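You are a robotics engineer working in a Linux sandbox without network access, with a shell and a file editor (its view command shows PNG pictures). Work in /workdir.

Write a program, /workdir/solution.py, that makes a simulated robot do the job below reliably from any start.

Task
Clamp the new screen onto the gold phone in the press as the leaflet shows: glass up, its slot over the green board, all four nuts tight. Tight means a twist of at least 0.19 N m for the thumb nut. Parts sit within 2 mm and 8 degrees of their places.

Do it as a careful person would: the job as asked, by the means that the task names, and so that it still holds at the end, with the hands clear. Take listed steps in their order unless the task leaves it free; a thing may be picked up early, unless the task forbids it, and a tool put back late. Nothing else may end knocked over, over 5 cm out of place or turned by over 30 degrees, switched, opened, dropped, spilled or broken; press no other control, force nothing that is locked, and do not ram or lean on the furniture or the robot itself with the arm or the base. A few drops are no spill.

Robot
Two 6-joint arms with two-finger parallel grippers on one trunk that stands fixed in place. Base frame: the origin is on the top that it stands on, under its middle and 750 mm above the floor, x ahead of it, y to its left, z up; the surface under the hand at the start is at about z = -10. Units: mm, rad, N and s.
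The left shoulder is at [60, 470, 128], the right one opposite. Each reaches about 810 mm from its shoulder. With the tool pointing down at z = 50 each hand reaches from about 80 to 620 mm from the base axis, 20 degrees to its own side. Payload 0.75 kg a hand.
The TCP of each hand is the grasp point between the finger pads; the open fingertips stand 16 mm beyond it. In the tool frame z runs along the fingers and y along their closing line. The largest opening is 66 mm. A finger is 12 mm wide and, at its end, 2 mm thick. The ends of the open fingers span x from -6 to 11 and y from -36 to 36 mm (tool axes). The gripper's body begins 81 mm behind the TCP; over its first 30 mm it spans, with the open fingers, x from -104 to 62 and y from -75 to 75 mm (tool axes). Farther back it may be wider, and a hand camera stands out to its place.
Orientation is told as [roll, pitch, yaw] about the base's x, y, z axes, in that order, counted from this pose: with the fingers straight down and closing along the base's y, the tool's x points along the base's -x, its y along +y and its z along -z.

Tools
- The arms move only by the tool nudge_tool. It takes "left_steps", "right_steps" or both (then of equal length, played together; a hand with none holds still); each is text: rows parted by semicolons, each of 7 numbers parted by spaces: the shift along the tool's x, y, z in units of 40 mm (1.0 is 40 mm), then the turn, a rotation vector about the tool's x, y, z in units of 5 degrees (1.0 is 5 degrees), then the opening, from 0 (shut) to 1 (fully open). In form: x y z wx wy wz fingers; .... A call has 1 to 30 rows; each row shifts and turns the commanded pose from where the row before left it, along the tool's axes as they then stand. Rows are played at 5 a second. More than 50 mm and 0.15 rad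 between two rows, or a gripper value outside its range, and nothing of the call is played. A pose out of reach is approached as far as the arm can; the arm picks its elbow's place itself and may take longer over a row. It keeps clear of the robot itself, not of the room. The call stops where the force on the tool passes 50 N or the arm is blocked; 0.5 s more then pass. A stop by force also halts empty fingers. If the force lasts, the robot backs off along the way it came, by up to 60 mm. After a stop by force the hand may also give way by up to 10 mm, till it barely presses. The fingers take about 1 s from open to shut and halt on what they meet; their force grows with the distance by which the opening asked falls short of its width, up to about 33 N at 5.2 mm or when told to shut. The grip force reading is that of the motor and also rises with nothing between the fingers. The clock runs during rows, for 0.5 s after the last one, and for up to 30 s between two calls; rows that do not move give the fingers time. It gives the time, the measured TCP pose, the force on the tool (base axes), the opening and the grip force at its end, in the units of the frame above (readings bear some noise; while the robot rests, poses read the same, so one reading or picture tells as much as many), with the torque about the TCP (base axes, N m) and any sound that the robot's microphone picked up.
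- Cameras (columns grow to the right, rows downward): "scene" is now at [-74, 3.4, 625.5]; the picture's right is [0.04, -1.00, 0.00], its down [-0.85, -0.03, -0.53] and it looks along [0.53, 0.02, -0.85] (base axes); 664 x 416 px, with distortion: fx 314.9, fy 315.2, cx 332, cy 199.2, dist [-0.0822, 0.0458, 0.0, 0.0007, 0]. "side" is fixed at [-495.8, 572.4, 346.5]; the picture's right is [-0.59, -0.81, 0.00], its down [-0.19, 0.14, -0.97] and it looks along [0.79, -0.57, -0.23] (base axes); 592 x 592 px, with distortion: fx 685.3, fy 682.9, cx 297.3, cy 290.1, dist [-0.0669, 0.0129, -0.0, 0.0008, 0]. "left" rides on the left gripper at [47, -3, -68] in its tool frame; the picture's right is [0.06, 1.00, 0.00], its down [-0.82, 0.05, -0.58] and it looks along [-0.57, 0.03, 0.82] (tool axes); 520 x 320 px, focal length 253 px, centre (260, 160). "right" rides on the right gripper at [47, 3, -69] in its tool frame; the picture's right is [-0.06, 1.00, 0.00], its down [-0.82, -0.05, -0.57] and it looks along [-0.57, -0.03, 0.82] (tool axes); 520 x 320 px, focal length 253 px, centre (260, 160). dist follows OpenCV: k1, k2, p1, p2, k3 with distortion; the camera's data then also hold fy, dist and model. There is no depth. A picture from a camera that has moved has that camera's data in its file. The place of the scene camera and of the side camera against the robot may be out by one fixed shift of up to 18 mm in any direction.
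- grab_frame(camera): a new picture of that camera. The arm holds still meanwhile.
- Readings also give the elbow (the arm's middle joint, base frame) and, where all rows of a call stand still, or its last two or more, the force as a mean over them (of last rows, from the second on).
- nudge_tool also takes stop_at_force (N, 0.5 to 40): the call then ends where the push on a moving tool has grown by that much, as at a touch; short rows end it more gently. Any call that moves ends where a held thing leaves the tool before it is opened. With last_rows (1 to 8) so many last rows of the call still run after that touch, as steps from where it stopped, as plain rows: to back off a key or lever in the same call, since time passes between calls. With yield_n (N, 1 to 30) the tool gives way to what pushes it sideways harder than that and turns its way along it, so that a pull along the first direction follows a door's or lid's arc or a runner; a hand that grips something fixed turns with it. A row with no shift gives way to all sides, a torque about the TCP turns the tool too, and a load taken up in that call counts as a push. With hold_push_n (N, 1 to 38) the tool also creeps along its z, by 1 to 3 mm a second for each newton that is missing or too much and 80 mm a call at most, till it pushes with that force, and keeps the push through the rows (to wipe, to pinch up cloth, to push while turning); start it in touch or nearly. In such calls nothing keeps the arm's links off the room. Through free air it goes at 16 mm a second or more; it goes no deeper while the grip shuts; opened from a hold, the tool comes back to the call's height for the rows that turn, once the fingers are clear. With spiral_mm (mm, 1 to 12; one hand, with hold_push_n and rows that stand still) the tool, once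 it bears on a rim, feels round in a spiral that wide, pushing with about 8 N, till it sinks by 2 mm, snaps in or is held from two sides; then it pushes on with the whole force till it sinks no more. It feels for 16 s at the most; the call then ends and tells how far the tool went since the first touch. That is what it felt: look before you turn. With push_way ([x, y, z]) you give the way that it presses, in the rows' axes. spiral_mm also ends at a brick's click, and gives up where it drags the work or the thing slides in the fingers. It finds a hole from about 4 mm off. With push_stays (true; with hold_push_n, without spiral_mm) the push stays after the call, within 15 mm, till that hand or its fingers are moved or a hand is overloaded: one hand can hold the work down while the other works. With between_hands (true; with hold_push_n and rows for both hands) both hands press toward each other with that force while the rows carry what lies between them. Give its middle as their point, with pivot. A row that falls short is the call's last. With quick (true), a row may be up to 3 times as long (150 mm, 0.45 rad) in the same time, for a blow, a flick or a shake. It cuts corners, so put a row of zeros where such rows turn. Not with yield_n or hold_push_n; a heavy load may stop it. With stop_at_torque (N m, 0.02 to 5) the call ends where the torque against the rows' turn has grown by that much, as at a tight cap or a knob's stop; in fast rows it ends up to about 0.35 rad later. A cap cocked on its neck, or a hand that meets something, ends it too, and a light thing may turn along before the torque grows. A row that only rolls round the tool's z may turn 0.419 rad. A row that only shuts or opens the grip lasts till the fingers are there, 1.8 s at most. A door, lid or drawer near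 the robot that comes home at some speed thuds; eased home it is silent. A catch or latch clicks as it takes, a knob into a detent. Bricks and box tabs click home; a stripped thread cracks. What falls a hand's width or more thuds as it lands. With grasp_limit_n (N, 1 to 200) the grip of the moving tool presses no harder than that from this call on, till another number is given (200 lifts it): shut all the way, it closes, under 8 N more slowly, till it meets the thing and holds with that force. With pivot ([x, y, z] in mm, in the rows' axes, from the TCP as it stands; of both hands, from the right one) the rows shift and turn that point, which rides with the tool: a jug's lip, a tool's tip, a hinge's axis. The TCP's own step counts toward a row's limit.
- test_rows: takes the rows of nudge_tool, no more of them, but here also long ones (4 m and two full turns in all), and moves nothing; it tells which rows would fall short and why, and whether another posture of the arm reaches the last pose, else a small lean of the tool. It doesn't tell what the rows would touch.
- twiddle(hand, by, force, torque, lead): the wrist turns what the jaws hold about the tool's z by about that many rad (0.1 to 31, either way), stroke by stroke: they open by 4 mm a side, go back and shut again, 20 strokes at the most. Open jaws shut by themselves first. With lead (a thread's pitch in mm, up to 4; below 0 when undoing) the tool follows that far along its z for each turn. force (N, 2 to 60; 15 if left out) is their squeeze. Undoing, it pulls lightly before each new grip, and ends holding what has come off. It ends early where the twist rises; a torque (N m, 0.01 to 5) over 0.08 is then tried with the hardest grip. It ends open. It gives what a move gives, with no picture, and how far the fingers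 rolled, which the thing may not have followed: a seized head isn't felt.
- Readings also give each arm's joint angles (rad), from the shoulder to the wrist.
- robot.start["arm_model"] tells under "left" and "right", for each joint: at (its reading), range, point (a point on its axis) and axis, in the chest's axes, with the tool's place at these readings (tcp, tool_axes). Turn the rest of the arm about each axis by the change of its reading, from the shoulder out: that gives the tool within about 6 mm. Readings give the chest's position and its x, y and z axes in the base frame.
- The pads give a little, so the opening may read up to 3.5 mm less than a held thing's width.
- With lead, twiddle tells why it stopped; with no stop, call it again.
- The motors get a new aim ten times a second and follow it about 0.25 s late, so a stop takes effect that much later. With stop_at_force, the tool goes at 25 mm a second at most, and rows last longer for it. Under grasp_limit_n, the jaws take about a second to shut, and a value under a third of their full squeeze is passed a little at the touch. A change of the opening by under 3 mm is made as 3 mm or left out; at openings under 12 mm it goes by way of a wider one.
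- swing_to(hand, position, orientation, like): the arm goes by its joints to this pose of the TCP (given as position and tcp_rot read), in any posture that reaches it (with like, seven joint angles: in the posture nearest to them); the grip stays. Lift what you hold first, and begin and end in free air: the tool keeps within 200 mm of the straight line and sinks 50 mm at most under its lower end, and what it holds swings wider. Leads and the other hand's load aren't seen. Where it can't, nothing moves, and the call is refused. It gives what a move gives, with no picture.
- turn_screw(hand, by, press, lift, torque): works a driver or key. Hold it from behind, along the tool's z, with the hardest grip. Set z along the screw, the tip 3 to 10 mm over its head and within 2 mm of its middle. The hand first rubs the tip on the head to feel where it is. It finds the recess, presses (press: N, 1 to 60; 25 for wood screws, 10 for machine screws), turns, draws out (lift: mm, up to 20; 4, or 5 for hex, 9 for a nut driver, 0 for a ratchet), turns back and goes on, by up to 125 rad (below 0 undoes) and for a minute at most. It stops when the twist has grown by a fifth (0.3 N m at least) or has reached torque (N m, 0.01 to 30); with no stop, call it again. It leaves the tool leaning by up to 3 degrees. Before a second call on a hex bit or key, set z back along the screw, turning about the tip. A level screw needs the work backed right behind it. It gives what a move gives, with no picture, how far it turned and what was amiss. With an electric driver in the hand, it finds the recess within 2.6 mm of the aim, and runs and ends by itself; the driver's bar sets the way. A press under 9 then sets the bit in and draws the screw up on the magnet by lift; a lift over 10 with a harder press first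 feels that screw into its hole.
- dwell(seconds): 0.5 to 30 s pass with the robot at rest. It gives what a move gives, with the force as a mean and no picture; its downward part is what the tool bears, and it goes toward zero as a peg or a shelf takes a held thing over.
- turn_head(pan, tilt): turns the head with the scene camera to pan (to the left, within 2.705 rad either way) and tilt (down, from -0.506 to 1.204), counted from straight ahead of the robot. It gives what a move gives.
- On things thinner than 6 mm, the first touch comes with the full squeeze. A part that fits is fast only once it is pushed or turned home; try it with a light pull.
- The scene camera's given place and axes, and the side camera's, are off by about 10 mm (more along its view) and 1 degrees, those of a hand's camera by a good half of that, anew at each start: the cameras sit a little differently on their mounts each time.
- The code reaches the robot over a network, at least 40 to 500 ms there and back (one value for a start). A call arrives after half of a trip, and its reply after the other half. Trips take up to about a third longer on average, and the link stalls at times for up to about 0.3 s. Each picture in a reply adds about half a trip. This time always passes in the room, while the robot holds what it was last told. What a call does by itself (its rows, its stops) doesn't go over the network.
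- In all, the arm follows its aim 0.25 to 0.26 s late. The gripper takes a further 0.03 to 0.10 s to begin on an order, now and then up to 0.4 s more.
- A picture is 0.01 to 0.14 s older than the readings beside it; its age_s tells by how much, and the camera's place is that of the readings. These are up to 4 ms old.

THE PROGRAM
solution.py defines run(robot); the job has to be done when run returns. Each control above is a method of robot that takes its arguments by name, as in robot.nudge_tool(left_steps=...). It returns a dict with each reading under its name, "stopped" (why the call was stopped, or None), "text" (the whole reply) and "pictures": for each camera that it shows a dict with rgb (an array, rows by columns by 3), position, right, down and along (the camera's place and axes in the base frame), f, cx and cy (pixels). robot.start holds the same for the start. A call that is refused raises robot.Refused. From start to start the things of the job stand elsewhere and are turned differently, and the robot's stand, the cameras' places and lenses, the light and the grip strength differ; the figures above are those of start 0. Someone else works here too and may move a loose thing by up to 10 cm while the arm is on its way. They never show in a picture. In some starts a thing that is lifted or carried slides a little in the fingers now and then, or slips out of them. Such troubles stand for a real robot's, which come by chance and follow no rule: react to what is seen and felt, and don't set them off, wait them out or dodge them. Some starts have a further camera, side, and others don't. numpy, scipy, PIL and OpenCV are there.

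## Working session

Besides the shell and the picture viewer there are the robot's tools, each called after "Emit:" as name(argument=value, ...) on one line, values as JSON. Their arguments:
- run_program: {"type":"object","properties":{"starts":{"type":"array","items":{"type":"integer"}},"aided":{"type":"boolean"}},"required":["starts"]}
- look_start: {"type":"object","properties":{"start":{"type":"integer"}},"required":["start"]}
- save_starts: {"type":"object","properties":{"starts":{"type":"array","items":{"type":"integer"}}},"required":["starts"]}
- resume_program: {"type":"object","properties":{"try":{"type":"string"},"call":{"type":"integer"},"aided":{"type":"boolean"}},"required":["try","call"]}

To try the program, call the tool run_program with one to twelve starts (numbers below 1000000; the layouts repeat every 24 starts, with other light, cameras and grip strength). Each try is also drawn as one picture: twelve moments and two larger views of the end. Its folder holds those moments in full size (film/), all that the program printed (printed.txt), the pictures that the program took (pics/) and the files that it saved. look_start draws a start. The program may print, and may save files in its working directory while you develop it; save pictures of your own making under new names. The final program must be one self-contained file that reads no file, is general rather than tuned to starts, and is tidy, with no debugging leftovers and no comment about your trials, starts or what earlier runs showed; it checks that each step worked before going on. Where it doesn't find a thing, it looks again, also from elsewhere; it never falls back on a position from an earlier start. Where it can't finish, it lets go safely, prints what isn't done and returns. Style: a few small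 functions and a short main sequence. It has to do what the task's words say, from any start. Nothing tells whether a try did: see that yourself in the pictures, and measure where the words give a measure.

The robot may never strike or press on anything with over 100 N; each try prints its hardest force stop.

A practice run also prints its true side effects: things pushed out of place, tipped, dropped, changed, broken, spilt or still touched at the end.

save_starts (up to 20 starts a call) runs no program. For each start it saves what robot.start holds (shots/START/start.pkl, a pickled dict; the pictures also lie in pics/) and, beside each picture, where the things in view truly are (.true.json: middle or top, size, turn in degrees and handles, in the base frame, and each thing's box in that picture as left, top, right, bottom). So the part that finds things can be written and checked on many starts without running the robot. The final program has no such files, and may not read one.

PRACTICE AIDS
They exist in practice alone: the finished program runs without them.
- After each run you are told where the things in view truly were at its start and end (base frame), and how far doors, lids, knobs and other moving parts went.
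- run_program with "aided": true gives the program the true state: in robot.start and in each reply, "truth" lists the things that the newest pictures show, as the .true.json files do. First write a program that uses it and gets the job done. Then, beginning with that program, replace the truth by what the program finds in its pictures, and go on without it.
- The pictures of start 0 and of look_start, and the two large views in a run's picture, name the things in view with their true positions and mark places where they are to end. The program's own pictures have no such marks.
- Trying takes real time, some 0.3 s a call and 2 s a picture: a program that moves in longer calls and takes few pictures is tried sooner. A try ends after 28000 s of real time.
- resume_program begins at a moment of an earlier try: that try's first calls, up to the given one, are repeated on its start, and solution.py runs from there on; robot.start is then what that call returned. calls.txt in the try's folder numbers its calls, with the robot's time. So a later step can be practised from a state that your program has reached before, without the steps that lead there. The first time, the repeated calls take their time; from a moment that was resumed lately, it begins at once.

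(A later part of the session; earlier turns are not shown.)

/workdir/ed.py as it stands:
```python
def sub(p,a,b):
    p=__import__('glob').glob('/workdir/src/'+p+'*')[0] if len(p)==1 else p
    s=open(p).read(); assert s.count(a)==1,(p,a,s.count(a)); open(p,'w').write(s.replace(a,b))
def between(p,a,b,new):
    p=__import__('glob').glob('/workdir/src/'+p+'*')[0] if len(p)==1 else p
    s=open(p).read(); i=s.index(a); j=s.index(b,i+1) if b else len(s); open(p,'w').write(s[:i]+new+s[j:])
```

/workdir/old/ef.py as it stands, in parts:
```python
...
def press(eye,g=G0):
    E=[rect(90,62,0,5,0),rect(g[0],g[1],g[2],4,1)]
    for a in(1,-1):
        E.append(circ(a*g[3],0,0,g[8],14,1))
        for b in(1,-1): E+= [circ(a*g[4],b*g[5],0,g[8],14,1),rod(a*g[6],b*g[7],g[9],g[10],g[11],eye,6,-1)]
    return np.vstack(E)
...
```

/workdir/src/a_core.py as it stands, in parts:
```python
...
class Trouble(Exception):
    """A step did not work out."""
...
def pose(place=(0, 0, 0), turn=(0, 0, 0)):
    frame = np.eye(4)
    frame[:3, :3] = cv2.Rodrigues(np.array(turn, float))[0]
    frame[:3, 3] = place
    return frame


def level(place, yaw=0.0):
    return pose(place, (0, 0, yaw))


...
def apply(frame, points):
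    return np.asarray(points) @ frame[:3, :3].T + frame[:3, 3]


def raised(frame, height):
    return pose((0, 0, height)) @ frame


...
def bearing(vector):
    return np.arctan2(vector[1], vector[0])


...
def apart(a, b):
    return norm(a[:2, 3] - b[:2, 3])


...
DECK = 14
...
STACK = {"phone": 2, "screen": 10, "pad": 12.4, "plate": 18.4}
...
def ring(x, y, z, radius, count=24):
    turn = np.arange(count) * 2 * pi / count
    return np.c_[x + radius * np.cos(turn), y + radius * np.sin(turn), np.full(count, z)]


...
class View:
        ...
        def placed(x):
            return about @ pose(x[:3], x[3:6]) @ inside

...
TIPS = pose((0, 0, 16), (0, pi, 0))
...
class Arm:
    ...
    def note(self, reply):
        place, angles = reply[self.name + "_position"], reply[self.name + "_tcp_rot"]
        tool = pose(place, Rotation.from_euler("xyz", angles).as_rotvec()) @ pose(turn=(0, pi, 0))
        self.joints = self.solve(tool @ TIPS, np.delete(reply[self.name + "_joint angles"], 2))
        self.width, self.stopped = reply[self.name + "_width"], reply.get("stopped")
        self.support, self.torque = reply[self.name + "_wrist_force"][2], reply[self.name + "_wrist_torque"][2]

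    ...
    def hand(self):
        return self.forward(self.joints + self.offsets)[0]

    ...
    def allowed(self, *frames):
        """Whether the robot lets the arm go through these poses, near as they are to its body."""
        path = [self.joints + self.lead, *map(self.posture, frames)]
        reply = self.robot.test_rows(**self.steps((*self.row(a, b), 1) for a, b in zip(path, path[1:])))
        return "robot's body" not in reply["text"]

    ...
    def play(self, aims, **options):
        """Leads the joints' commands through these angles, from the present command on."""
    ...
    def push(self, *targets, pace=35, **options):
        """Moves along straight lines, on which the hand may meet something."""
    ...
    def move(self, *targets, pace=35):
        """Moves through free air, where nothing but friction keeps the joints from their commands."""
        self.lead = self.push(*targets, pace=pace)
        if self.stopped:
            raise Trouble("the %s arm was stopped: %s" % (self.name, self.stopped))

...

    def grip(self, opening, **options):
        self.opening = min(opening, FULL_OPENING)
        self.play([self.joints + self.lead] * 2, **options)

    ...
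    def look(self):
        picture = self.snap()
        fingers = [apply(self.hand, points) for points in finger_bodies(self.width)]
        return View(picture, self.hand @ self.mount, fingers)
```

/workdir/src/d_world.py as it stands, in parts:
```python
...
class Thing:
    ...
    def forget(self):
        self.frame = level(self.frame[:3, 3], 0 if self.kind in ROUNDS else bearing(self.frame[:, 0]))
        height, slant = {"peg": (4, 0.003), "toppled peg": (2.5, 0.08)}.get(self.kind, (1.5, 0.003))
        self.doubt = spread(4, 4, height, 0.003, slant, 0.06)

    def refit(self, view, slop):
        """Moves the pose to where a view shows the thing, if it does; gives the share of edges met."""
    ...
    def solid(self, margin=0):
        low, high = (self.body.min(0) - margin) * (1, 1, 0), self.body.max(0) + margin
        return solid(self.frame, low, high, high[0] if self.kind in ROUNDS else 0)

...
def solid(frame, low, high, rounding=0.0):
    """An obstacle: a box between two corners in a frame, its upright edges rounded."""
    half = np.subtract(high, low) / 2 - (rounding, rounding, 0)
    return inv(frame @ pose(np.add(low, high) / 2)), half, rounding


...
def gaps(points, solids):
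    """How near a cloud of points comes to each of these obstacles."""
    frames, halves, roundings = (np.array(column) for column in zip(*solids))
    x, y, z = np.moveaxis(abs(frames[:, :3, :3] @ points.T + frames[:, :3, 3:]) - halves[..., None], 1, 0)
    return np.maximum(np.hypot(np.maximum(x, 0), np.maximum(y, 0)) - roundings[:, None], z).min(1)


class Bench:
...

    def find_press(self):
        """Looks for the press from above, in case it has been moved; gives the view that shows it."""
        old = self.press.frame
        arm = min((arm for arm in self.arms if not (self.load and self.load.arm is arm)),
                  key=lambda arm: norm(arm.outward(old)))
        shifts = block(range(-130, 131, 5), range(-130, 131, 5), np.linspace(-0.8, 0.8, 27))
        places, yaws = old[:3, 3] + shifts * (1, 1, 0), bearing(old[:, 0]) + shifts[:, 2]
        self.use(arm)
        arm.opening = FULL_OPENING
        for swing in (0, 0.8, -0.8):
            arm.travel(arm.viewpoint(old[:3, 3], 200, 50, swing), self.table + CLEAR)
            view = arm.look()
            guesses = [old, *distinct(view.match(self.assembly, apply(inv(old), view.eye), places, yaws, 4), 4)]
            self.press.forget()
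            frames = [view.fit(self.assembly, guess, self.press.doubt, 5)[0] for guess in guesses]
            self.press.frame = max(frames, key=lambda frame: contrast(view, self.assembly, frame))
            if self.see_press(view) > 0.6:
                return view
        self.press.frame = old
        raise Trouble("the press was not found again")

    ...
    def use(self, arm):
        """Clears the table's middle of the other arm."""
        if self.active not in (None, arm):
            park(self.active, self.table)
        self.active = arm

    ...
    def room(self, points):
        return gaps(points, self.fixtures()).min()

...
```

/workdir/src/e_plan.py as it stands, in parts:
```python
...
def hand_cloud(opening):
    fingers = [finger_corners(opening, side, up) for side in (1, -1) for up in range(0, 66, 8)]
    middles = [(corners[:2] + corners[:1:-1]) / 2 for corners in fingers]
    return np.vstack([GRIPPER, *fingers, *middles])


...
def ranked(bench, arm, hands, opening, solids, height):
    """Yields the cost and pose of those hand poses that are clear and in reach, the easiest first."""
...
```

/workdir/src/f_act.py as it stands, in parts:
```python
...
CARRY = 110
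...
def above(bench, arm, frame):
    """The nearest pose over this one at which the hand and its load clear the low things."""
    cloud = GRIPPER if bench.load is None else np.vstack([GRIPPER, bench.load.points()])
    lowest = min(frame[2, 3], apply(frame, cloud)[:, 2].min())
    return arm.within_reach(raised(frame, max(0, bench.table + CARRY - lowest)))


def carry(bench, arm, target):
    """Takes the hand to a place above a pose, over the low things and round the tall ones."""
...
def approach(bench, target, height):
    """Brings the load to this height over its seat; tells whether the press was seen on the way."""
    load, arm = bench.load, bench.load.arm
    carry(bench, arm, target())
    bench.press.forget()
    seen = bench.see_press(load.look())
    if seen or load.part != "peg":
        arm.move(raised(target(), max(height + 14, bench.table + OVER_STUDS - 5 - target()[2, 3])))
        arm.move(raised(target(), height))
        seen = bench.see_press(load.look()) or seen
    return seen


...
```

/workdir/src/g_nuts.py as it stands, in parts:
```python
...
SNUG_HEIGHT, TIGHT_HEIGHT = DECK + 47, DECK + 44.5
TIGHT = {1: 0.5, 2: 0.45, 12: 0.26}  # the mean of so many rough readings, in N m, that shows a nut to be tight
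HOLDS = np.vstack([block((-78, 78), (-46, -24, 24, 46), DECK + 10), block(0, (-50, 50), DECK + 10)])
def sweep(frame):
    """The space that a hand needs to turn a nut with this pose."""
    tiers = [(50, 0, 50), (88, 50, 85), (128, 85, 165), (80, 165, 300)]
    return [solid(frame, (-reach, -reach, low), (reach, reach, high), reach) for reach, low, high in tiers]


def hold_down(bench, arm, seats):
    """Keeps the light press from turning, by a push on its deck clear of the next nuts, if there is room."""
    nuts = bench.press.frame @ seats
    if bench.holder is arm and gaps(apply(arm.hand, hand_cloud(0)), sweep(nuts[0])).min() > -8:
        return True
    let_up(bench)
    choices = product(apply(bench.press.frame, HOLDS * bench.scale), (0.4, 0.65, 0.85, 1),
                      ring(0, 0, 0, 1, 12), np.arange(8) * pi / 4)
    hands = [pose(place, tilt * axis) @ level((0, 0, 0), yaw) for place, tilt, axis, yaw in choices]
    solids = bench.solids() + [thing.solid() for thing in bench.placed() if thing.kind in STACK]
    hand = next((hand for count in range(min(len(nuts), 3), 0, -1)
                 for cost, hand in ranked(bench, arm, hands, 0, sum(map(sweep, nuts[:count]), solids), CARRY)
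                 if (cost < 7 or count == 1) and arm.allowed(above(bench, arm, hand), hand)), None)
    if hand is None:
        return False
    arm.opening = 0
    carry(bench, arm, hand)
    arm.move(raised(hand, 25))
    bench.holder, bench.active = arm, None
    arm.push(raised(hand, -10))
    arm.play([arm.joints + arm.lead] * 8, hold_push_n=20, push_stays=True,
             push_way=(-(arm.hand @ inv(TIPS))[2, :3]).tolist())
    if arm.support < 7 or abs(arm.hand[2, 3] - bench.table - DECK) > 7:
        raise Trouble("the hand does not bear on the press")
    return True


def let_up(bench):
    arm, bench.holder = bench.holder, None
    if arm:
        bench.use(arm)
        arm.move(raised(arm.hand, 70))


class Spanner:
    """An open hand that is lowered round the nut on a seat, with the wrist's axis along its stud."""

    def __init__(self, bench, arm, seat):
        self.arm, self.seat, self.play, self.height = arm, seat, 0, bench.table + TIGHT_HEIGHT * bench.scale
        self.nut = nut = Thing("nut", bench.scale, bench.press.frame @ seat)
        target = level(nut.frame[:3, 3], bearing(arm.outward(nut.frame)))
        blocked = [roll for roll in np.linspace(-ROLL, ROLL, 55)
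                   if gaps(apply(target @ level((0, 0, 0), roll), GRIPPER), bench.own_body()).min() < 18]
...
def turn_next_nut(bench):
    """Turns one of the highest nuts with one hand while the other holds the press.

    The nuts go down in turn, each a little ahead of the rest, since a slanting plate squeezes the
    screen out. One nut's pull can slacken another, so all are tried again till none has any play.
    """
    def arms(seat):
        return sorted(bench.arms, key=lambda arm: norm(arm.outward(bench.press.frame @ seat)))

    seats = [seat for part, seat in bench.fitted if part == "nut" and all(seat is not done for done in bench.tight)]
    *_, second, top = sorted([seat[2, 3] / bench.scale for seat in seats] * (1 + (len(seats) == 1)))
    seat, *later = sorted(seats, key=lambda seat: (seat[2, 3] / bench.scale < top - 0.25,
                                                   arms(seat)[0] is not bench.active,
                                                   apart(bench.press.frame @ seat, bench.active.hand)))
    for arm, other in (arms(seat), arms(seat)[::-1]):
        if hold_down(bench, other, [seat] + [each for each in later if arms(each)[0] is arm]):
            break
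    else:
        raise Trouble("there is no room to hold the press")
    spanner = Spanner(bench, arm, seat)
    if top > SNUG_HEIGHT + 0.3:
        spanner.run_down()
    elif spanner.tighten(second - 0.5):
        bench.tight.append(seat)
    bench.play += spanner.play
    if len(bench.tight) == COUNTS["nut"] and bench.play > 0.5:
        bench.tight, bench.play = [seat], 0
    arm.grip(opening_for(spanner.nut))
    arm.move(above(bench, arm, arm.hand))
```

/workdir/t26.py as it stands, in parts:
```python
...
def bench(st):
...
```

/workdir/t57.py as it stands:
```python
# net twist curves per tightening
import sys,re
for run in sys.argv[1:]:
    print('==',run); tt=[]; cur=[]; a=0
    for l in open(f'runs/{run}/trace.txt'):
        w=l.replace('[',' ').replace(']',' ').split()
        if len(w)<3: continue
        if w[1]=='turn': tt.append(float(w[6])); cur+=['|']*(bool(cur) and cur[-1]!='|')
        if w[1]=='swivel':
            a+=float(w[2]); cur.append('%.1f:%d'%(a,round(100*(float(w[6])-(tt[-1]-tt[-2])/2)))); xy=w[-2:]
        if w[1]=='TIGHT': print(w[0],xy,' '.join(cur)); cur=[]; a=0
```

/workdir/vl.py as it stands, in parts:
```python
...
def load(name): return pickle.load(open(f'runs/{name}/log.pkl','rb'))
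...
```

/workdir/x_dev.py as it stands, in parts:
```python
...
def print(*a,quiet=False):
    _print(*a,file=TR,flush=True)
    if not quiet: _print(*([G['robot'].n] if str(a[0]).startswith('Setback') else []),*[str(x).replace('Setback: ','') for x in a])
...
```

```bash
cd /workdir && python t57.py 045_start32 | cut -c1-260; grep -E "TIGHT|HOLD" runs/045_start32/trace.txt | sed 's/  */ /g' | cut -c1-70 | awk '$2=="TIGHT"||$4!=l{print} $2=="HOLD"{l=$4}'; ./tt 045_start32 1566 1575; ./tt 045_start32 1668 1686
```

```text
== 045_start32
1220 ['228.2', '17.5'] 0.2:7 0.6:5 1.0:3 1.5:-2 1.9:3 2.3:3 2.8:1
1243 ['317.', '13.7'] 0.2:10 0.6:6 1.0:4 1.4:4 1.8:8 2.2:6 2.6:4
1278 ['312.4', '-44.2'] 0.2:3 0.6:5 1.1:3 1.5:3 1.9:7 2.3:-3 2.7:0
1307 ['221.3', '-42.8'] 0.2:0 0.6:4 1.1:0 1.5:1 1.9:-3 2.4:4 2.8:-5 3.2:-2 3.6:-2 4.1:4 4.5:1 4.9:1 5.4:0
1333 ['310.6', '-46.7'] 0.2:-1 0.6:-3 1.1:-2 1.5:-3 1.9:-3 2.4:-6 2.8:0
1367 ['313.9', '11.3'] 0.2:6 0.6:0 1.1:3 1.5:4 1.9:3 2.3:2 2.8:4
1396 ['221.9', '21.9'] 0.2:8 0.6:6 1.0:3 1.4:9 1.8:5 2.2:0 2.7:-2 3.1:2 3.5:0 4.0:4 4.4:8 4.8:10 5.1:9
1420 ['313.4', '13.7'] 0.2:4 0.6:2 1.1:2 1.5:1 1.9:-2 2.4:1 2.8:4
1453 ['307.4', '-45.7'] 0.2:3 0.6:5 1.1:3 1.5:5 1.9:2 2.3:1 2.8:-4
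1482 ['216.8', '-39.4'] 0.2:1 0.6:-1 1.1:-4 1.5:-1 1.9:3 2.4:1 2.8:-4 3.2:1 3.6:-1 4.1:6 4.5:10 4.8:9 5.2:14
1506 ['305.5', '-46.8'] 0.2:4 0.6:7 1.0:6 1.4:1 1.9:1 2.3:3 2.7:5
1535 ['311.9', '11.2'] 0.2:4 0.6:12 0.9:11 1.3:61
1567 ['223.6', '23.9'] 0.2:4 0.6:8 1.0:9 1.4:16 1.6:18 1.9:22 2.0:26 2.2:25 2.3:23 2.5:27 2.6:29 2.7:31 2.9:30 3.0:26 3.2:34 3.3:75
1607 ['213.2', '-33.3'] 0.2:1 0.6:8 1.0:12 1.3:12 1.7:15 1.9:27 2.1:29 2.2:30 2.4:47 2.5:43 2.6:55
1632 ['296.3', '-55.8'] 0.2:2 0.6:12 0.9:19 1.2:18 1.4:22 1.6:28 1.7:38 1.8:38 2.0:37 2.1:41
1651 ['294.4', '-58.7'] 0.2:46 0.3:48
1673 ['306.8', '-4.'] 0.2:40 0.3:42 0.5:40 0.6:62
1708 ['235.1', '51.2'] 0.2:66
1726 ['209.7', '9.4'] 0.2:78
 1201 HOLD right [312.3 -87.1 12.4] [-0. -0.8 0.6] 11.9 t 8 None
 1220 TIGHT False [29.3 45.3] 2.7 yaw 87.9
 1243 TIGHT False [ 29.3 -45.3] 2.6 yaw 87.0
 1255 HOLD left [325.3 50.6 13.3] [0.4 0.7 0.6] 21.7 t 331 2052.9
 1278 TIGHT False [-29.3 -45.3] 2.7 yaw 87.6
 1307 TIGHT False [-29.3 45.3] 5.4 yaw 86.6
 1333 TIGHT False [-29.3 -45.3] 5.5 yaw 87.1
 1344 HOLD right [314.2 -80.3 11.9] [-0. -0.8 0.6] 21.6 t 875 2190.4
 1367 TIGHT False [ 29.3 -45.3] 5.4 yaw 86.7
 1396 TIGHT False [29.3 45.3] 7.9 yaw 87.0
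 1420 TIGHT False [ 29.3 -45.3] 8.2 yaw 86.3
 1432 HOLD left [318.3 50.1 13.2] [0.4 0.7 0.6] 21.7 t 1447 2327.4
 1453 TIGHT False [-29.3 -45.3] 8.3 yaw 86.2
 1482 TIGHT False [-29.3 45.3] 10.6 yaw 85.2
 1506 TIGHT False [-29.3 -45.3] 11.0 yaw 85.2
 1517 HOLD right [306.5 -79.5 12.2] [-0. -0.8 0.6] 22.1 t 2018 2461.9
 1535 TIGHT True [ 29.3 -45.3] 9.4 yaw 84.3
 1567 TIGHT True [29.3 45.3] 11.2 yaw 84.5
 1582 HOLD left [319.3 54.2 13.1] [0.4 0.7 0.5] 21.0 t 2476 2568.9
 1607 TIGHT True [-29.3 45.3] 13.2 yaw 81.7
 1632 TIGHT False [-29.3 -45.3] 13.1 yaw 77.3
 1651 TIGHT True [-29.3 -45.3] 13.5 yaw 73.1
 1673 TIGHT True [ 29.3 -45.3] 10.1 yaw 72.2
 1693 HOLD right [244.6 -83.9 12.5] [ 0.4 -0.7 0.5] 18.6 t 2961 2745.8
 1708 TIGHT True [29.3 45.3] 11.4 yaw 53.6
 1726 TIGHT True [-29.3 45.3] 13.4 yaw 53.5
 1741 HOLD left [282. 79.7 12.4] [0.3 0.5 0.8] 22.3 t 3227 2836.8
 1788 HOLD right [348. 30.2 10.1] [ 0.4 -0.7 0.6] 16.0 t 3488 2906.4
 1566 swivel 0.14 roll -0.56 T 0.44 w 23.0 z54.2 [220.6 21.7]
 1567 swivel 0.14 roll -0.69 T 0.85 w 23.0 z54.3 [223.6 23.9]
 1567 TIGHT True [29.3 45.3] 11.2 yaw 84.5
 1568 grip 37.1 0.0
 1569 move z110.0 [-1.7 -0.1 -0.4 0.1 0.3 -0.1] F [ 0.1 2.3 -4.9]
step 20 nuts call 1569 t 2387
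 1570 move z190.0 [-3.9 1.6 0.8 -1.5 -0.2 0.5] F [ 1.4 -0.4 -2.5]
 !! stopped 1571 row 3 (right hand): the force on the tool passed its limit at 57 N (the reading
 1571 move z85.0 [ 4.8 1.7 -68.8 1. -0.2 -1. ] F [-2.6 -1.7 2.6]
 TROUBLE 1571 move
Setback: the right arm was stopped: stopped in row 3 (right hand): the force on the tool passed its limit at 57 N (the readings are from aft
 1572 grip 11.9 0.1
 1573 move z129.8 [-2.2 -2.4 -9.1 -1. 0.8 -0.1] F [ 1.2 -1.2 -5.2]
 1575 move z200.2 [ 2. 0.5 0.7 -0.2 -0.3 -0.6] F [ -5.1 -11.8 -5.1]
 1668 trim [-0.8 1.2] moved [-1.2 0.8]
 1669 grip 23.0 32.7
 1670 swivel 0.20 roll -2.41 T 0.48 w 23.0 z55.3 [312.3 -2.9]
 1671 swivel 0.14 roll -2.28 T 0.5 w 23.0 z55.2 [311.1 -3.7]
 1672 swivel 0.14 roll -2.14 T 0.49 w 23.0 z55.2 [310.1 -4.8]
 1673 swivel 0.14 roll -2.00 T 0.7 w 23.0 z55.4 [306.8 -4. ]
 1673 TIGHT True [ 29.3 -45.3] 10.1 yaw 72.2
 1674 grip 36.7 0.1
 1675 move z110.0 [ 0.4 -0.4 0.1 0.3 -0.1 0. ] F [ 0.6 0.3 -4.7]
step 20 nuts call 1675 t 2890
 1677 move z190.0 [-3.4 0.2 0.3 1.2 0.1 0.5] F [5.7 2.4 2.5]
 1678 move z86.0 [ 1. 0.2 -12.5 -0.1 -0.3 -0.1] F [ 1. -0.2 -4.3]
 1680 move z190.0 [-2.4 -0.3 1.3 -0.8 -0.1 0. ] F [ 6. -3.1 3. ]
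 1681 move z110.0 [ 5.2 -1.8 -4.5 -0.6 0.2 -0.5] F [-5.1 -5.4 1. ]
 1682 move z46.4 [ 0.1 -0.9 0.2 -0.2 0.1 -0.4] F [ 1.7 -0.6 3.3]
 1683 hold_down z11.4 [-0.1 1.1 -0.2 0.1 -0. 0.2] F [ 1.8 -0.4 3.9]
 TROUBLE 1684 hold_down
Setback: the hand does not bear on the press.
 1685 move z71.5 [ -1.7 0.7 -19.8 0.2 -0.1 0.4] F [ 0.1 -1.5 -5.8]
```

```bash
cd /workdir
python - <<'E'
import pickle,numpy as np
D=pickle.load(open('runs/045_start32/log.pkl','rb'))
for n,k,a,o in D['calls']:
    if n in (1516,1517,1570,1571,1572,1424,1678) and k=='nudge_tool':
        h=[x for x in a if 'steps' in x][0][:-6]
        R=np.array([[float(v) for v in r.split()] for r in a[h+'_steps'].split(';')])
        print(n,h,o['right_position'],o['right_wrist_force'],(R[:5,:3]*40).round(0).tolist())
        if n==1571: print(o['text'][:420])
E
./tt 042_start30 1560 1570 | cut -c1-90; ./tt 042_start30 1629 1657 | cut -c1-90;  ./tt 042_start30 1686 1702 | cut -c1-90
```

```text
1424 right [334.5, -98.4, 71.9] [-0.9, -0.9, -5.7] [[14.0, 7.0, 2.0], [6.0, -0.0, -4.0], [11.0, 3.0, -5.0], [8.0, -0.0, -6.0], [9.0, -1.0, -6.0]]
1516 right [322.3, -106.4, 27.2] [1.4, -0.1, 5.9] [[0.0, 0.0, -0.0], [-5.0, 0.0, 4.0], [-6.0, 0.0, 5.0], [-7.0, 0.0, 6.0], [-6.0, 0.0, 5.0]]
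1517 right [327.6, -97.9, 25.7] [-3.6, -3.9, 22.1] [[0.0, 0.0, 0.0], [0.0, 0.0, 0.0], [0.0, 0.0, 0.0], [0.0, 0.0, 0.0], [0.0, 0.0, 0.0]]
1570 left [328.9, -96.4, 25.8] [-3.4, -3.5, 24.9] [[-0.0, 0.0, -0.0], [0.0, 1.0, -25.0], [-0.0, 0.0, -0.0], [-0.0, 0.0, -0.0], [19.0, -2.0, 3.0]]
1571 right [332.3, -96.9, 26.6] [-2.6, -1.7, 2.6] [[15.0, 8.0, 2.0], [6.0, -0.0, -4.0], [10.0, 1.0, -5.0], [8.0, -0.0, -6.0], [9.0, -0.0, -6.0]]
clock: 2535.7
left_position: [303.4, 405.1, 203.0]
left_tcp_rot: [0.002, -0.033, -0.019]
left_wrist_force: [1.2, -0.4, 1.4]
left_wrist_torque: [0.09, 0.1, 0.05]
left_width: 37.1
left_grasp_force: 0.1
left_joint angles: [0.269, -0.372, 0.0, 2.03, -0.01, 1.452, 0.25]
left_elbow: [7.9, 483.9, 428.9]
right_position: [332.3, -96.9, 26.6]
right_tcp_rot: [-0.005, 0.946, -1.712]
right_wrist_force: [-2.6, -1.7, 2.6]
right_wri
1572 right [331.8, -96.8, 26.7] [-1.9, -1.5, 0.8] [[-0.0, -0.0, -0.0], [-0.0, -0.0, -0.0]]
1678 left [300.2, -391.3, 205.8] [5.4, 1.1, 1.9] [[1.0, -14.0, -5.0], [5.0, -11.0, -8.0], [6.0, -17.0, -12.0], [7.0, -15.0, -11.0], [5.0, -11.0, -8.0]]
 1560 swivel 0.51 roll -0.45 T 0.24 w 23.1 z56.3 [283.8 8. ]
 1561 swivel 0.42 roll -0.87 T 0.28 w 23.1 z56.3 [283.3 8.1]
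 1562 swivel 0.30 roll -1.16 T 0.35 w 22.8 z56.1 [283.1 8.3]
 1563 swivel 0.14 roll -1.31 T 0.34 w 22.8 z56.1 [283.1 8.5]
 1564 swivel 0.14 roll -1.45 T 0.33 w 23.1 z56.1 [282.8 8.6]
 1565 swivel 0.15 roll -1.59 T 0.65 w 23.1 z56.0 [282.6 8.6]
 1565 TIGHT 9.08
 1566 grip 36.9 0.2
 1567 move z110.0 [ 1.4 0.2 3.5 -0.2 -0.4 0.5] F [-0.9 1.8 -5. ]
step 20 nuts call 1567 t 4018
 1567 HOLD right [333.9 -73.2 12.5] [ 0.7 -0.4 0.6] 14.0 t 4018 2710.1
 1568 move z110.0 [ 1. 0.1 -1.5 0.2 0. 0.1] F [ 6.5 -13.6 1.1]
 1569 move z80.2 [-0.3 -0.1 1.1 0.2 -0.1 -0.1] F [ 0.8 -0.8 3.8]
 1570 refit nut 0.73 [ 1.6 2.1 -1. 0. 0. 3.2] z57.2
 1629 move z110.0 [-2.5 -1.4 0. 0. 0.2 0.2] F [-5.7 7.4 -1.9]
 1630 move z80.2 [ 0.5 0.9 -0.3 0.2 0.2 -0. ] F [ 0.2 -1.3 3.7]
 1631 refit nut 0.72 [ 2.9 1.3 -2. 0. 0. 3. ] z56.2
 1633 trim [ 2.8 -0.1] moved [2.9 1.6]
 1634 move z55.5 [ 0.5 -1.7 3.4 -0.4 -0.3 -0.1] F [-0.1 -2.6 3.5]
 1636 grip 36.9 0.0
 1637 move z55.5 [-0.6 -0.1 -0.7 0.2 0.2 -0. ] F [ 0.6 -0.7 3. ]
 1639 turn -2.69 roll 2.68 T -0.11 w 36.9 z54.4 [286. 5.9]
 1640 turn 0.10 roll 2.59 T 0.12 w 36.9 z54.7 [285.7 7.1]
 1641 refit nut 0.77 [ 0. 0.5 1. -0.1 0. 1.4] z57.2
 1642 move z54.4 [ 1.4 0.5 -0.2 -0.4 -0.1 0.2] F [ 4.7 -14.2 -1.3]
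 1644 trim [-1.4 -0.5] moved [-0.3 0. ]
 1645 grip 23.1 32.4
 1646 swivel 0.20 roll 2.39 T 0.12 w 23.1 z54.3 [285.5 10.1]
 1647 swivel 0.80 roll 1.60 T 0.43 w 22.8 z54.5 [290.7 12.8]
 1648 grip 39.0 0.1
 1649 turn -1.10 roll 2.68 T -0.11 w 39.0 z56.3 [290.5 14.2]
 1650 turn 0.10 roll 2.60 T 0.12 w 39.0 z56.1 [290.7 13.6]
 1651 refit nut 0.74 [ 0.3 0.5 -0.2 -0.1 0.1 1. ] z57.0
 1652 move z56.2 [ 0.4 -0.5 0.2 0. -0.1 0.6] F [ 6.8 -12.5 0. ]
 1653 grip 23.4 32.8
 1654 swivel 0.20 roll 2.42 T 0.16 w 23.4 z56.1 [285.3 9.6]
 1655 swivel 0.77 roll 1.66 T 0.52 w 23.4 z56.3 [289.1 12.5]
 1655 TIGHT 1.9649999999999999
 1656 grip 36.3 0.1
 1657 move z110.0 [ 0. 0.5 0.8 -0.1 -0.2 -0.1] F [ 0.5 1. -4.9]
step 20 nuts call 1657 t 4657
 1657 HOLD right [333.9 -73.2 12.5] [ 0.7 -0.4 0.6] 14.0 t 4657 2823.2
 1686 refit nut 0.72 [ 2.8 1.5 -1.6 0. 0. 0.7] z56.6
 1688 trim [3.1 1.1] moved [3.7 1. ]
 1689 move z55.5 [ 0.6 0.4 1.5 0.1 -0.2 0.3] F [-0.3 -1. 4.5]
 1691 grip 36.9 0.0
 1692 turn -2.69 roll 2.67 T -0.13 w 36.9 z57.0 [285.9 7.6]
 1693 turn 0.10 roll 2.59 T 0.09 w 36.9 z57.0 [285.9 7.7]
 1694 refit nut 0.78 [ 0.3 0.4 0.8 -0.1 0.1 0.6] z57.3
 1695 move z56.9 [-0. -0.2 -0.4 0. -0.1 -0. ] F [ 6.1 -13.9 0.1]
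 1696 grip 23.1 33.1
 1697 swivel 0.20 roll 2.39 T 0.12 w 23.1 z55.9 [285.5 10. ]
 1698 swivel 0.80 roll 1.59 T 0.15 w 23.1 z55.9 [285.2 10. ]
 1699 swivel 0.78 roll 0.81 T 0.19 w 23.1 z55.9 [285. 10.4]
 1700 swivel 0.66 roll 0.17 T 0.49 w 23.4 z56.0 [283.8 12.1]
 1700 TIGHT 2.44
 1701 grip 36.3 0.2
 1702 move z110.0 [-0.8 0. 2.9 -0.3 0.2 -0.2] F [-1.6 1.1 -4.9]
step 20 nuts call 1702 t 5122
 1702 HOLD right [333.9 -73.2 12.5] [ 0.7 -0.4 0.6] 14.0 t 5122 2882.0
```

```bash
cd /workdir && cat > x_hold.py <<'E'


def clamp(b):
    arm=b.holder; hand=raised(arm.hand,10); rep=lambda s:print(s,'z%.1f'%(arm.hand[2,3]-b.table),arm.hand[:2,3],G['reply']['right_wrist_force'],'tilt %.2f'%np.arccos(arm.hand[2,2]))
    way=lambda:(-(arm.hand @ inv(TIPS))[2, :3]).tolist()
    arm.move(raised(arm.hand,50))
    for v in 'CBB':
        arm.move(raised(hand,25)); arm.push(raised(hand,-10)); rep(v+' touch')
        arm.play([arm.joints+arm.lead]*8,hold_push_n=20,push_stays=True,push_way=way()); rep(' held')
        b.arms[1].play([b.arms[1].joints+b.arms[1].lead]*15); arm.note(G['reply']); rep(' later')
        if v=='C': arm.play([arm.joints+arm.lead]*3); rep(' zero rows')
        else: arm.play([arm.joints+arm.lead]*8,hold_push_n=2,push_way=way()); rep(' relaxed')
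        arm.push(raised(arm.hand,70)); rep(' up')
    raise Halt
E
./dev "stop=99,resume=('/workdir/runs/042_start32/log.pkl',1201)" x_hold.py
```

```text
1778 solution.py
```

Emit:
resume_program(try="042_start32", call=1201, aided=true)

```text
start 32: the program ran to its end; ended at 2007 s after 19 calls; force stops 0; side effects: none; picture: runs/046_start32/film.png
truly, at the start (base frame, mm): press base middle [288.0, -22.0, 31.0], turned -91.0 degrees; brass peg middle [474.0, 194.0, 14.0], turned 121.0 degrees; brass peg middle [404.0, -67.0, 14.0], turned 38.0 degrees; brass peg middle [180.0, -59.0, 14.0], turned 40.0 degrees; brass peg middle [148.0, 68.0, 14.0], turned -78.0 degrees; brass peg middle [351.0, 161.0, 14.0], turned -115.0 degrees; brass peg middle [355.0, 103.0, 14.0], turned -170.0 degrees; gold phone middle [350.0, -178.0, 1.0], turned -13.0 degrees; new screen middle [224.0, -317.0, 9.0], turned 36.0 degrees; blue rubber pad middle [259.0, -457.0, 0.0], turned 161.0 degrees; pressure plate middle [485.0, -408.0, 1.0], turned -52.0 degrees; red clamp bar middle [417.0, 8.0, 1.0], turned -135.0 degrees; red clamp bar middle [84.0, -138.0, 1.0], turned 151.0 degrees; yellow washer middle [338.0, -253.0, 0.0], turned -33.0 degrees; yellow washer middle [359.0, 317.0, 0.0], turned -115.0 degrees; yellow washer middle [445.0, 153.0, 0.0], turned 160.0 degrees
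truly, at the end (base frame, mm): press base middle [279.0, -14.0, 31.0], turned -92.0 degrees; brass peg middle [243.0, -60.0, 17.0], turned -108.0 degrees; brass peg middle [277.0, -78.0, 17.0], turned 45.0 degrees; brass peg middle [316.0, 32.0, 17.0], turned -67.0 degrees; brass peg middle [282.0, 51.0, 17.0], turned -140.0 degrees; brass peg middle [248.0, 35.0, 17.0], turned 102.0 degrees; gold phone middle [280.0, -14.0, 17.0], turned 87.0 degrees; new screen middle [280.0, -13.0, 21.0], turned 88.0 degrees; blue rubber pad middle [280.0, -14.0, 25.0], turned -92.0 degrees; pressure plate middle [279.0, -14.0, 33.0], turned 88.0 degrees; red clamp bar middle [281.0, 15.0, 42.0], turned -92.0 degrees; red clamp bar middle [279.0, -43.0, 42.0], turned 88.0 degrees; yellow washer middle [324.0, -44.0, 50.0], turned -80.0 degrees; yellow washer middle [236.0, 17.0, 50.0], turned -86.0 degrees; yellow washer middle [234.0, -41.0, 50.0], turned -158.0 degrees; yellow washer middle [326.0, 13.0, 50.0], turned 59.0 degrees
C touch z15.4 [312.8 -86.9] [1.1, -0.2, 3.8] tilt 0.88
 held z15.0 [317.  -80.1] [-5.0, -3.5, 22.1] tilt 0.92
 later z15.0 [317.  -80.1] [-4.7, -3.6, 21.1] tilt 0.92
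 zero rows z15.0 [317.  -80.1] [-3.7, -4.0, 21.2] tilt 0.92
 up z67.3 [316.  -80.5] [-0.7, -1.6, -5.0] tilt 0.92
B touch z15.3 [311.3 -86.9] [2.6, 1.4, 3.1] tilt 0.89
 held z15.1 [315.3 -81.3] [-4.6, -0.8, 15.8] tilt 0.93
 later z15.1 [315.2 -81.3] [-4.1, -1.5, 21.6] tilt 0.93
 relaxed z15.2 [312.2 -83.8] [-0.1, 1.1, 7.0] tilt 0.90
 up z78.6 [311.9 -84.8] [0.3, 0.5, -5.8] tilt 0.90
B touch z15.2 [312.1 -86.7] [-0.7, 1.3, 4.5] tilt 0.88
 held z15.1 [316.5 -79.8] [-4.2, -1.0, 20.1] tilt 0.92
 later z15.1 [316.5 -79.7] [-5.0, -4.6, 23.5] tilt 0.92
 relaxed z15.1 [314.4 -82.9] [-1.2, 0.3, 8.7] tilt 0.90
 up z77.2 [314.9 -82.7] [0.3, -0.2, -6.0] tilt 0.90
end: fitted 20 call 1220 t 97 cpu 1
```

```bash
cd /workdir && cat > p11.py <<'E'
from ed import *
sub('a','''    def grip(self, opening''','''    def bear(self, force, **options):
        """Pushes down; a little backward too, or else slanting fingers would slide ahead."""
        way = inv(self.hand @ inv(TIPS))[:3, :3] @ (*self.hand[:2, 2] / 2, -1)
        self.play([self.joints + self.lead] * 8, hold_push_n=force, push_way=(way / norm(way)).tolist(), **options)

    def grip(self, opening''')
between('g','def hold_down','class Spanner','''def hold_down(bench, arm, seats):
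    """Keeps the light press from turning, by a push on its deck well away from the next nuts, if there is room."""
    nuts, lever = bench.press.frame @ seats, 90 * bench.scale
    if (bench.holder is arm and apart(arm.hand, nuts[0]) > lever
            and gaps(apply(arm.hand, hand_cloud(0)), sweep(nuts[0])).min() > -8):
        return True
    let_up(bench)
    choices = product(apply(bench.press.frame, HOLDS * bench.scale), (0.4, 0.65, 0.85, 1),
                      ring(0, 0, 0, 1, 12), np.arange(8) * pi / 4)
    hands = [pose(place, tilt * axis) @ level((0, 0, 0), yaw) for place, tilt, axis, yaw in choices]
    far = [hand for hand in hands if apart(hand, nuts[0]) > lever]
    solids = bench.solids() + [thing.solid() for thing in bench.placed() if thing.kind in STACK]
    hand = next((hand for group, count, worst in ((far, 2, 7), (far, 1, 10), (hands, 1, np.inf))
                 for cost, hand in ranked(bench, arm, group, 0, sum(map(sweep, nuts[:count]), solids), CARRY)
                 if cost < worst and arm.allowed(above(bench, arm, hand), hand)), None)
    if hand is None:
        return False
    arm.opening = 0
    carry(bench, arm, hand)
    arm.move(raised(hand, 25))
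    bench.holder, bench.active = arm, None
    arm.push(raised(hand, -10))
    arm.bear(20, push_stays=True)
    if arm.support < 7 or abs(arm.hand[2, 3] - bench.table - DECK) > 7:
        raise Trouble("the hand does not bear on the press")
    return True


def let_up(bench):
    arm, bench.holder = bench.holder, None
    if arm:
        bench.use(arm)
        arm.bear(2)
        arm.move(raised(arm.hand, 70))


''')
sub('g','2: 0.45, 12: 0.26','2: 0.44, 4: 0.37, 14: 0.26')
sub('g','''    arm.move(above(bench, arm, arm.hand))
''','''    arm.move(above(bench, arm, level(arm.hand[:3, 3], bearing((bench.press.frame - arm.hand)[:, 3]))))
    bench.follow_press(arm.look())
''')
sub('g','''        bench.press.forget()
        bench.press.refit(view, 12)
''','''        bench.follow_press(view)
''')
sub('d','''    def find_press(self):''','''    def follow_press(self, view):
        """Takes the press's pose from a view after a hand has worked on it."""
        self.press.forget()
        self.press.refit(view, 12)

    def find_press(self):''')
E
python p11.py; cat > x_hold.py <<'E'


def clamp(b):
    arm=b.holder; hand=raised(arm.hand,10); rep=lambda s:print(s,'z%.1f'%(arm.hand[2,3]-b.table),arm.hand[:2,3],G['reply']['right_wrist_force'],'tilt %.2f'%np.arccos(arm.hand[2,2]))
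    arm.move(raised(arm.hand,50))
    for v in 'BB':
        arm.move(raised(hand,25)); arm.push(raised(hand,-10)); rep(v+' touch')
        arm.bear(20,push_stays=True); rep(' held')
        b.arms[1].play([b.arms[1].joints+b.arms[1].lead]*15); arm.note(G['reply']); rep(' later')
        arm.bear(2); rep(' relaxed')
        arm.push(raised(arm.hand,70)); rep(' up')
    b.holder=None; b.active=arm
    for i in range(2): turn_next_nut(b)
    raise Halt
E
./dev "stop=99,resume=('/workdir/runs/042_start32/log.pkl',1201),fix='[s.__setitem__((2,3),SNUG_HEIGHT*b.scale) for p,s in b.fitted if p==\"nut\"]'" x_hold.py
```

```text
1790 solution.py
```

Emit:
resume_program(try="042_start32", call=1201)

```text
start 32: the program ran to its end; ended at 2093 s after 70 calls; force stops 0; side effects: press base is still touched; picture: runs/047_start32/film.png
truly, at the start (base frame, mm): press base middle [288.0, -22.0, 31.0], turned -91.0 degrees; brass peg middle [474.0, 194.0, 14.0], turned 121.0 degrees; brass peg middle [404.0, -67.0, 14.0], turned 38.0 degrees; brass peg middle [180.0, -59.0, 14.0], turned 40.0 degrees; brass peg middle [148.0, 68.0, 14.0], turned -78.0 degrees; brass peg middle [351.0, 161.0, 14.0], turned -115.0 degrees; brass peg middle [355.0, 103.0, 14.0], turned -170.0 degrees; gold phone middle [350.0, -178.0, 1.0], turned -13.0 degrees; new screen middle [224.0, -317.0, 9.0], turned 36.0 degrees; blue rubber pad middle [259.0, -457.0, 0.0], turned 161.0 degrees; pressure plate middle [485.0, -408.0, 1.0], turned -52.0 degrees; red clamp bar middle [417.0, 8.0, 1.0], turned -135.0 degrees; red clamp bar middle [84.0, -138.0, 1.0], turned 151.0 degrees; yellow washer middle [338.0, -253.0, 0.0], turned -33.0 degrees; yellow washer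 middle [359.0, 317.0, 0.0], turned -115.0 degrees; yellow washer middle [445.0, 153.0, 0.0], turned 160.0 degrees
truly, at the end (base frame, mm): press base middle [279.0, -14.0, 31.0], turned -93.0 degrees; brass peg middle [243.0, -60.0, 17.0], turned -108.0 degrees; brass peg middle [276.0, -79.0, 17.0], turned 45.0 degrees; brass peg middle [315.0, 31.0, 17.0], turned -67.0 degrees; brass peg middle [282.0, 51.0, 17.0], turned -140.0 degrees; brass peg middle [248.0, 34.0, 17.0], turned 102.0 degrees; gold phone middle [279.0, -14.0, 17.0], turned 87.0 degrees; new screen middle [279.0, -14.0, 21.0], turned 88.0 degrees; blue rubber pad middle [280.0, -14.0, 25.0], turned -92.0 degrees; pressure plate middle [279.0, -14.0, 33.0], turned 88.0 degrees; red clamp bar middle [281.0, 15.0, 42.0], turned -92.0 degrees; red clamp bar middle [278.0, -43.0, 42.0], turned 88.0 degrees; yellow washer middle [323.0, -45.0, 50.0], turned -80.0 degrees; yellow washer middle [236.0, 17.0, 50.0], turned -86.0 degrees; yellow washer middle [233.0, -41.0, 50.0], turned -158.0 degrees; yellow washer middle [325.0, 13.0, 50.0], turned 59.0 degrees
B touch z15.3 [310.2 -85.8] [-0.9, 0.7, 4.5] tilt 0.88
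 held z15.4 [313.8 -83.8] [-1.7, 3.5, 19.5] tilt 0.93
 later z15.3 [313.8 -83.7] [-2.6, 1.0, 24.7] tilt 0.93
 relaxed z15.2 [312.5 -85.8] [-1.5, -1.6, 4.6] tilt 0.90
 up z79.0 [309.6 -85.9] [-1.0, 0.7, -6.0] tilt 0.91
B touch z15.3 [312.8 -86.8] [0.8, -0.7, 3.9] tilt 0.88
 held z15.6 [312.8 -81.6] [-1.3, 4.0, 19.8] tilt 0.93
 later z15.4 [312.3 -81.6] [-1.9, 1.9, 25.5] tilt 0.93
 relaxed z15.5 [311.  -83.3] [0.4, 0.3, 6.6] tilt 0.90
 up z78.2 [310.  -84.1] [-0.5, -0.2, -6.1] tilt 0.90
end: fitted 20 call 1271 t 306 cpu 3
```

```bash
cd /workdir && grep -E "refit|HOLD" runs/047_start32/trace.txt | sed 's/  */ /g'; grep -h "plate does not\|too far off\|not under the hand" runs/042_start{29,32,42,46}/printed.txt
```

```text
 1222 HOLD left [327.8 50.1 13.2] [0.4 0.7 0.6] 23.2 t 78 2023.0
 1225 refit press 0.97 [ 0.2 1.2 -0.5 0.1 0.1 1.6] z0.7
 1225 refit nut 0.80 [ 0.7 0.9 -1.2 -0. -0. 4.7] z57.0
 1232 refit nut 0.83 [-1.2 -1.3 1.6 0. -0. -4.7] z58.6
 1245 refit press 0.87 [-0. -0.4 0. 0. 0. -0.1] z0.8
 1245 HOLD left [327.8 50.1 13.2] [0.4 0.7 0.6] 23.2 t 190 2057.7
 1248 refit press 0.85 [-0.8 -0.2 0.4 0.2 0.1 -0.2] z1.1
 1248 refit nut 0.75 [ 0.9 1.1 -1.5 0. 0. -5.7] z57.2
 1256 refit nut 0.98 [-1. -1.2 1. -0. -0. 4.3] z58.2
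 1271 refit press 0.87 [ 0.3 -0.3 0. 0. 0.1 0. ] z1.1
418 the screen lies too far off in the hand.
441 the screen is not under the hand.
602 the plate does not lie on its seat.
930 the nut is not under the hand.
384 the pad is not under the hand.
492 the plate does not lie on its seat.
542 the peg is not under the hand.
1369 the plate lies too far off in the hand.
1423 the plate lies too far off in the hand.
453 the pad is not under the hand.
```

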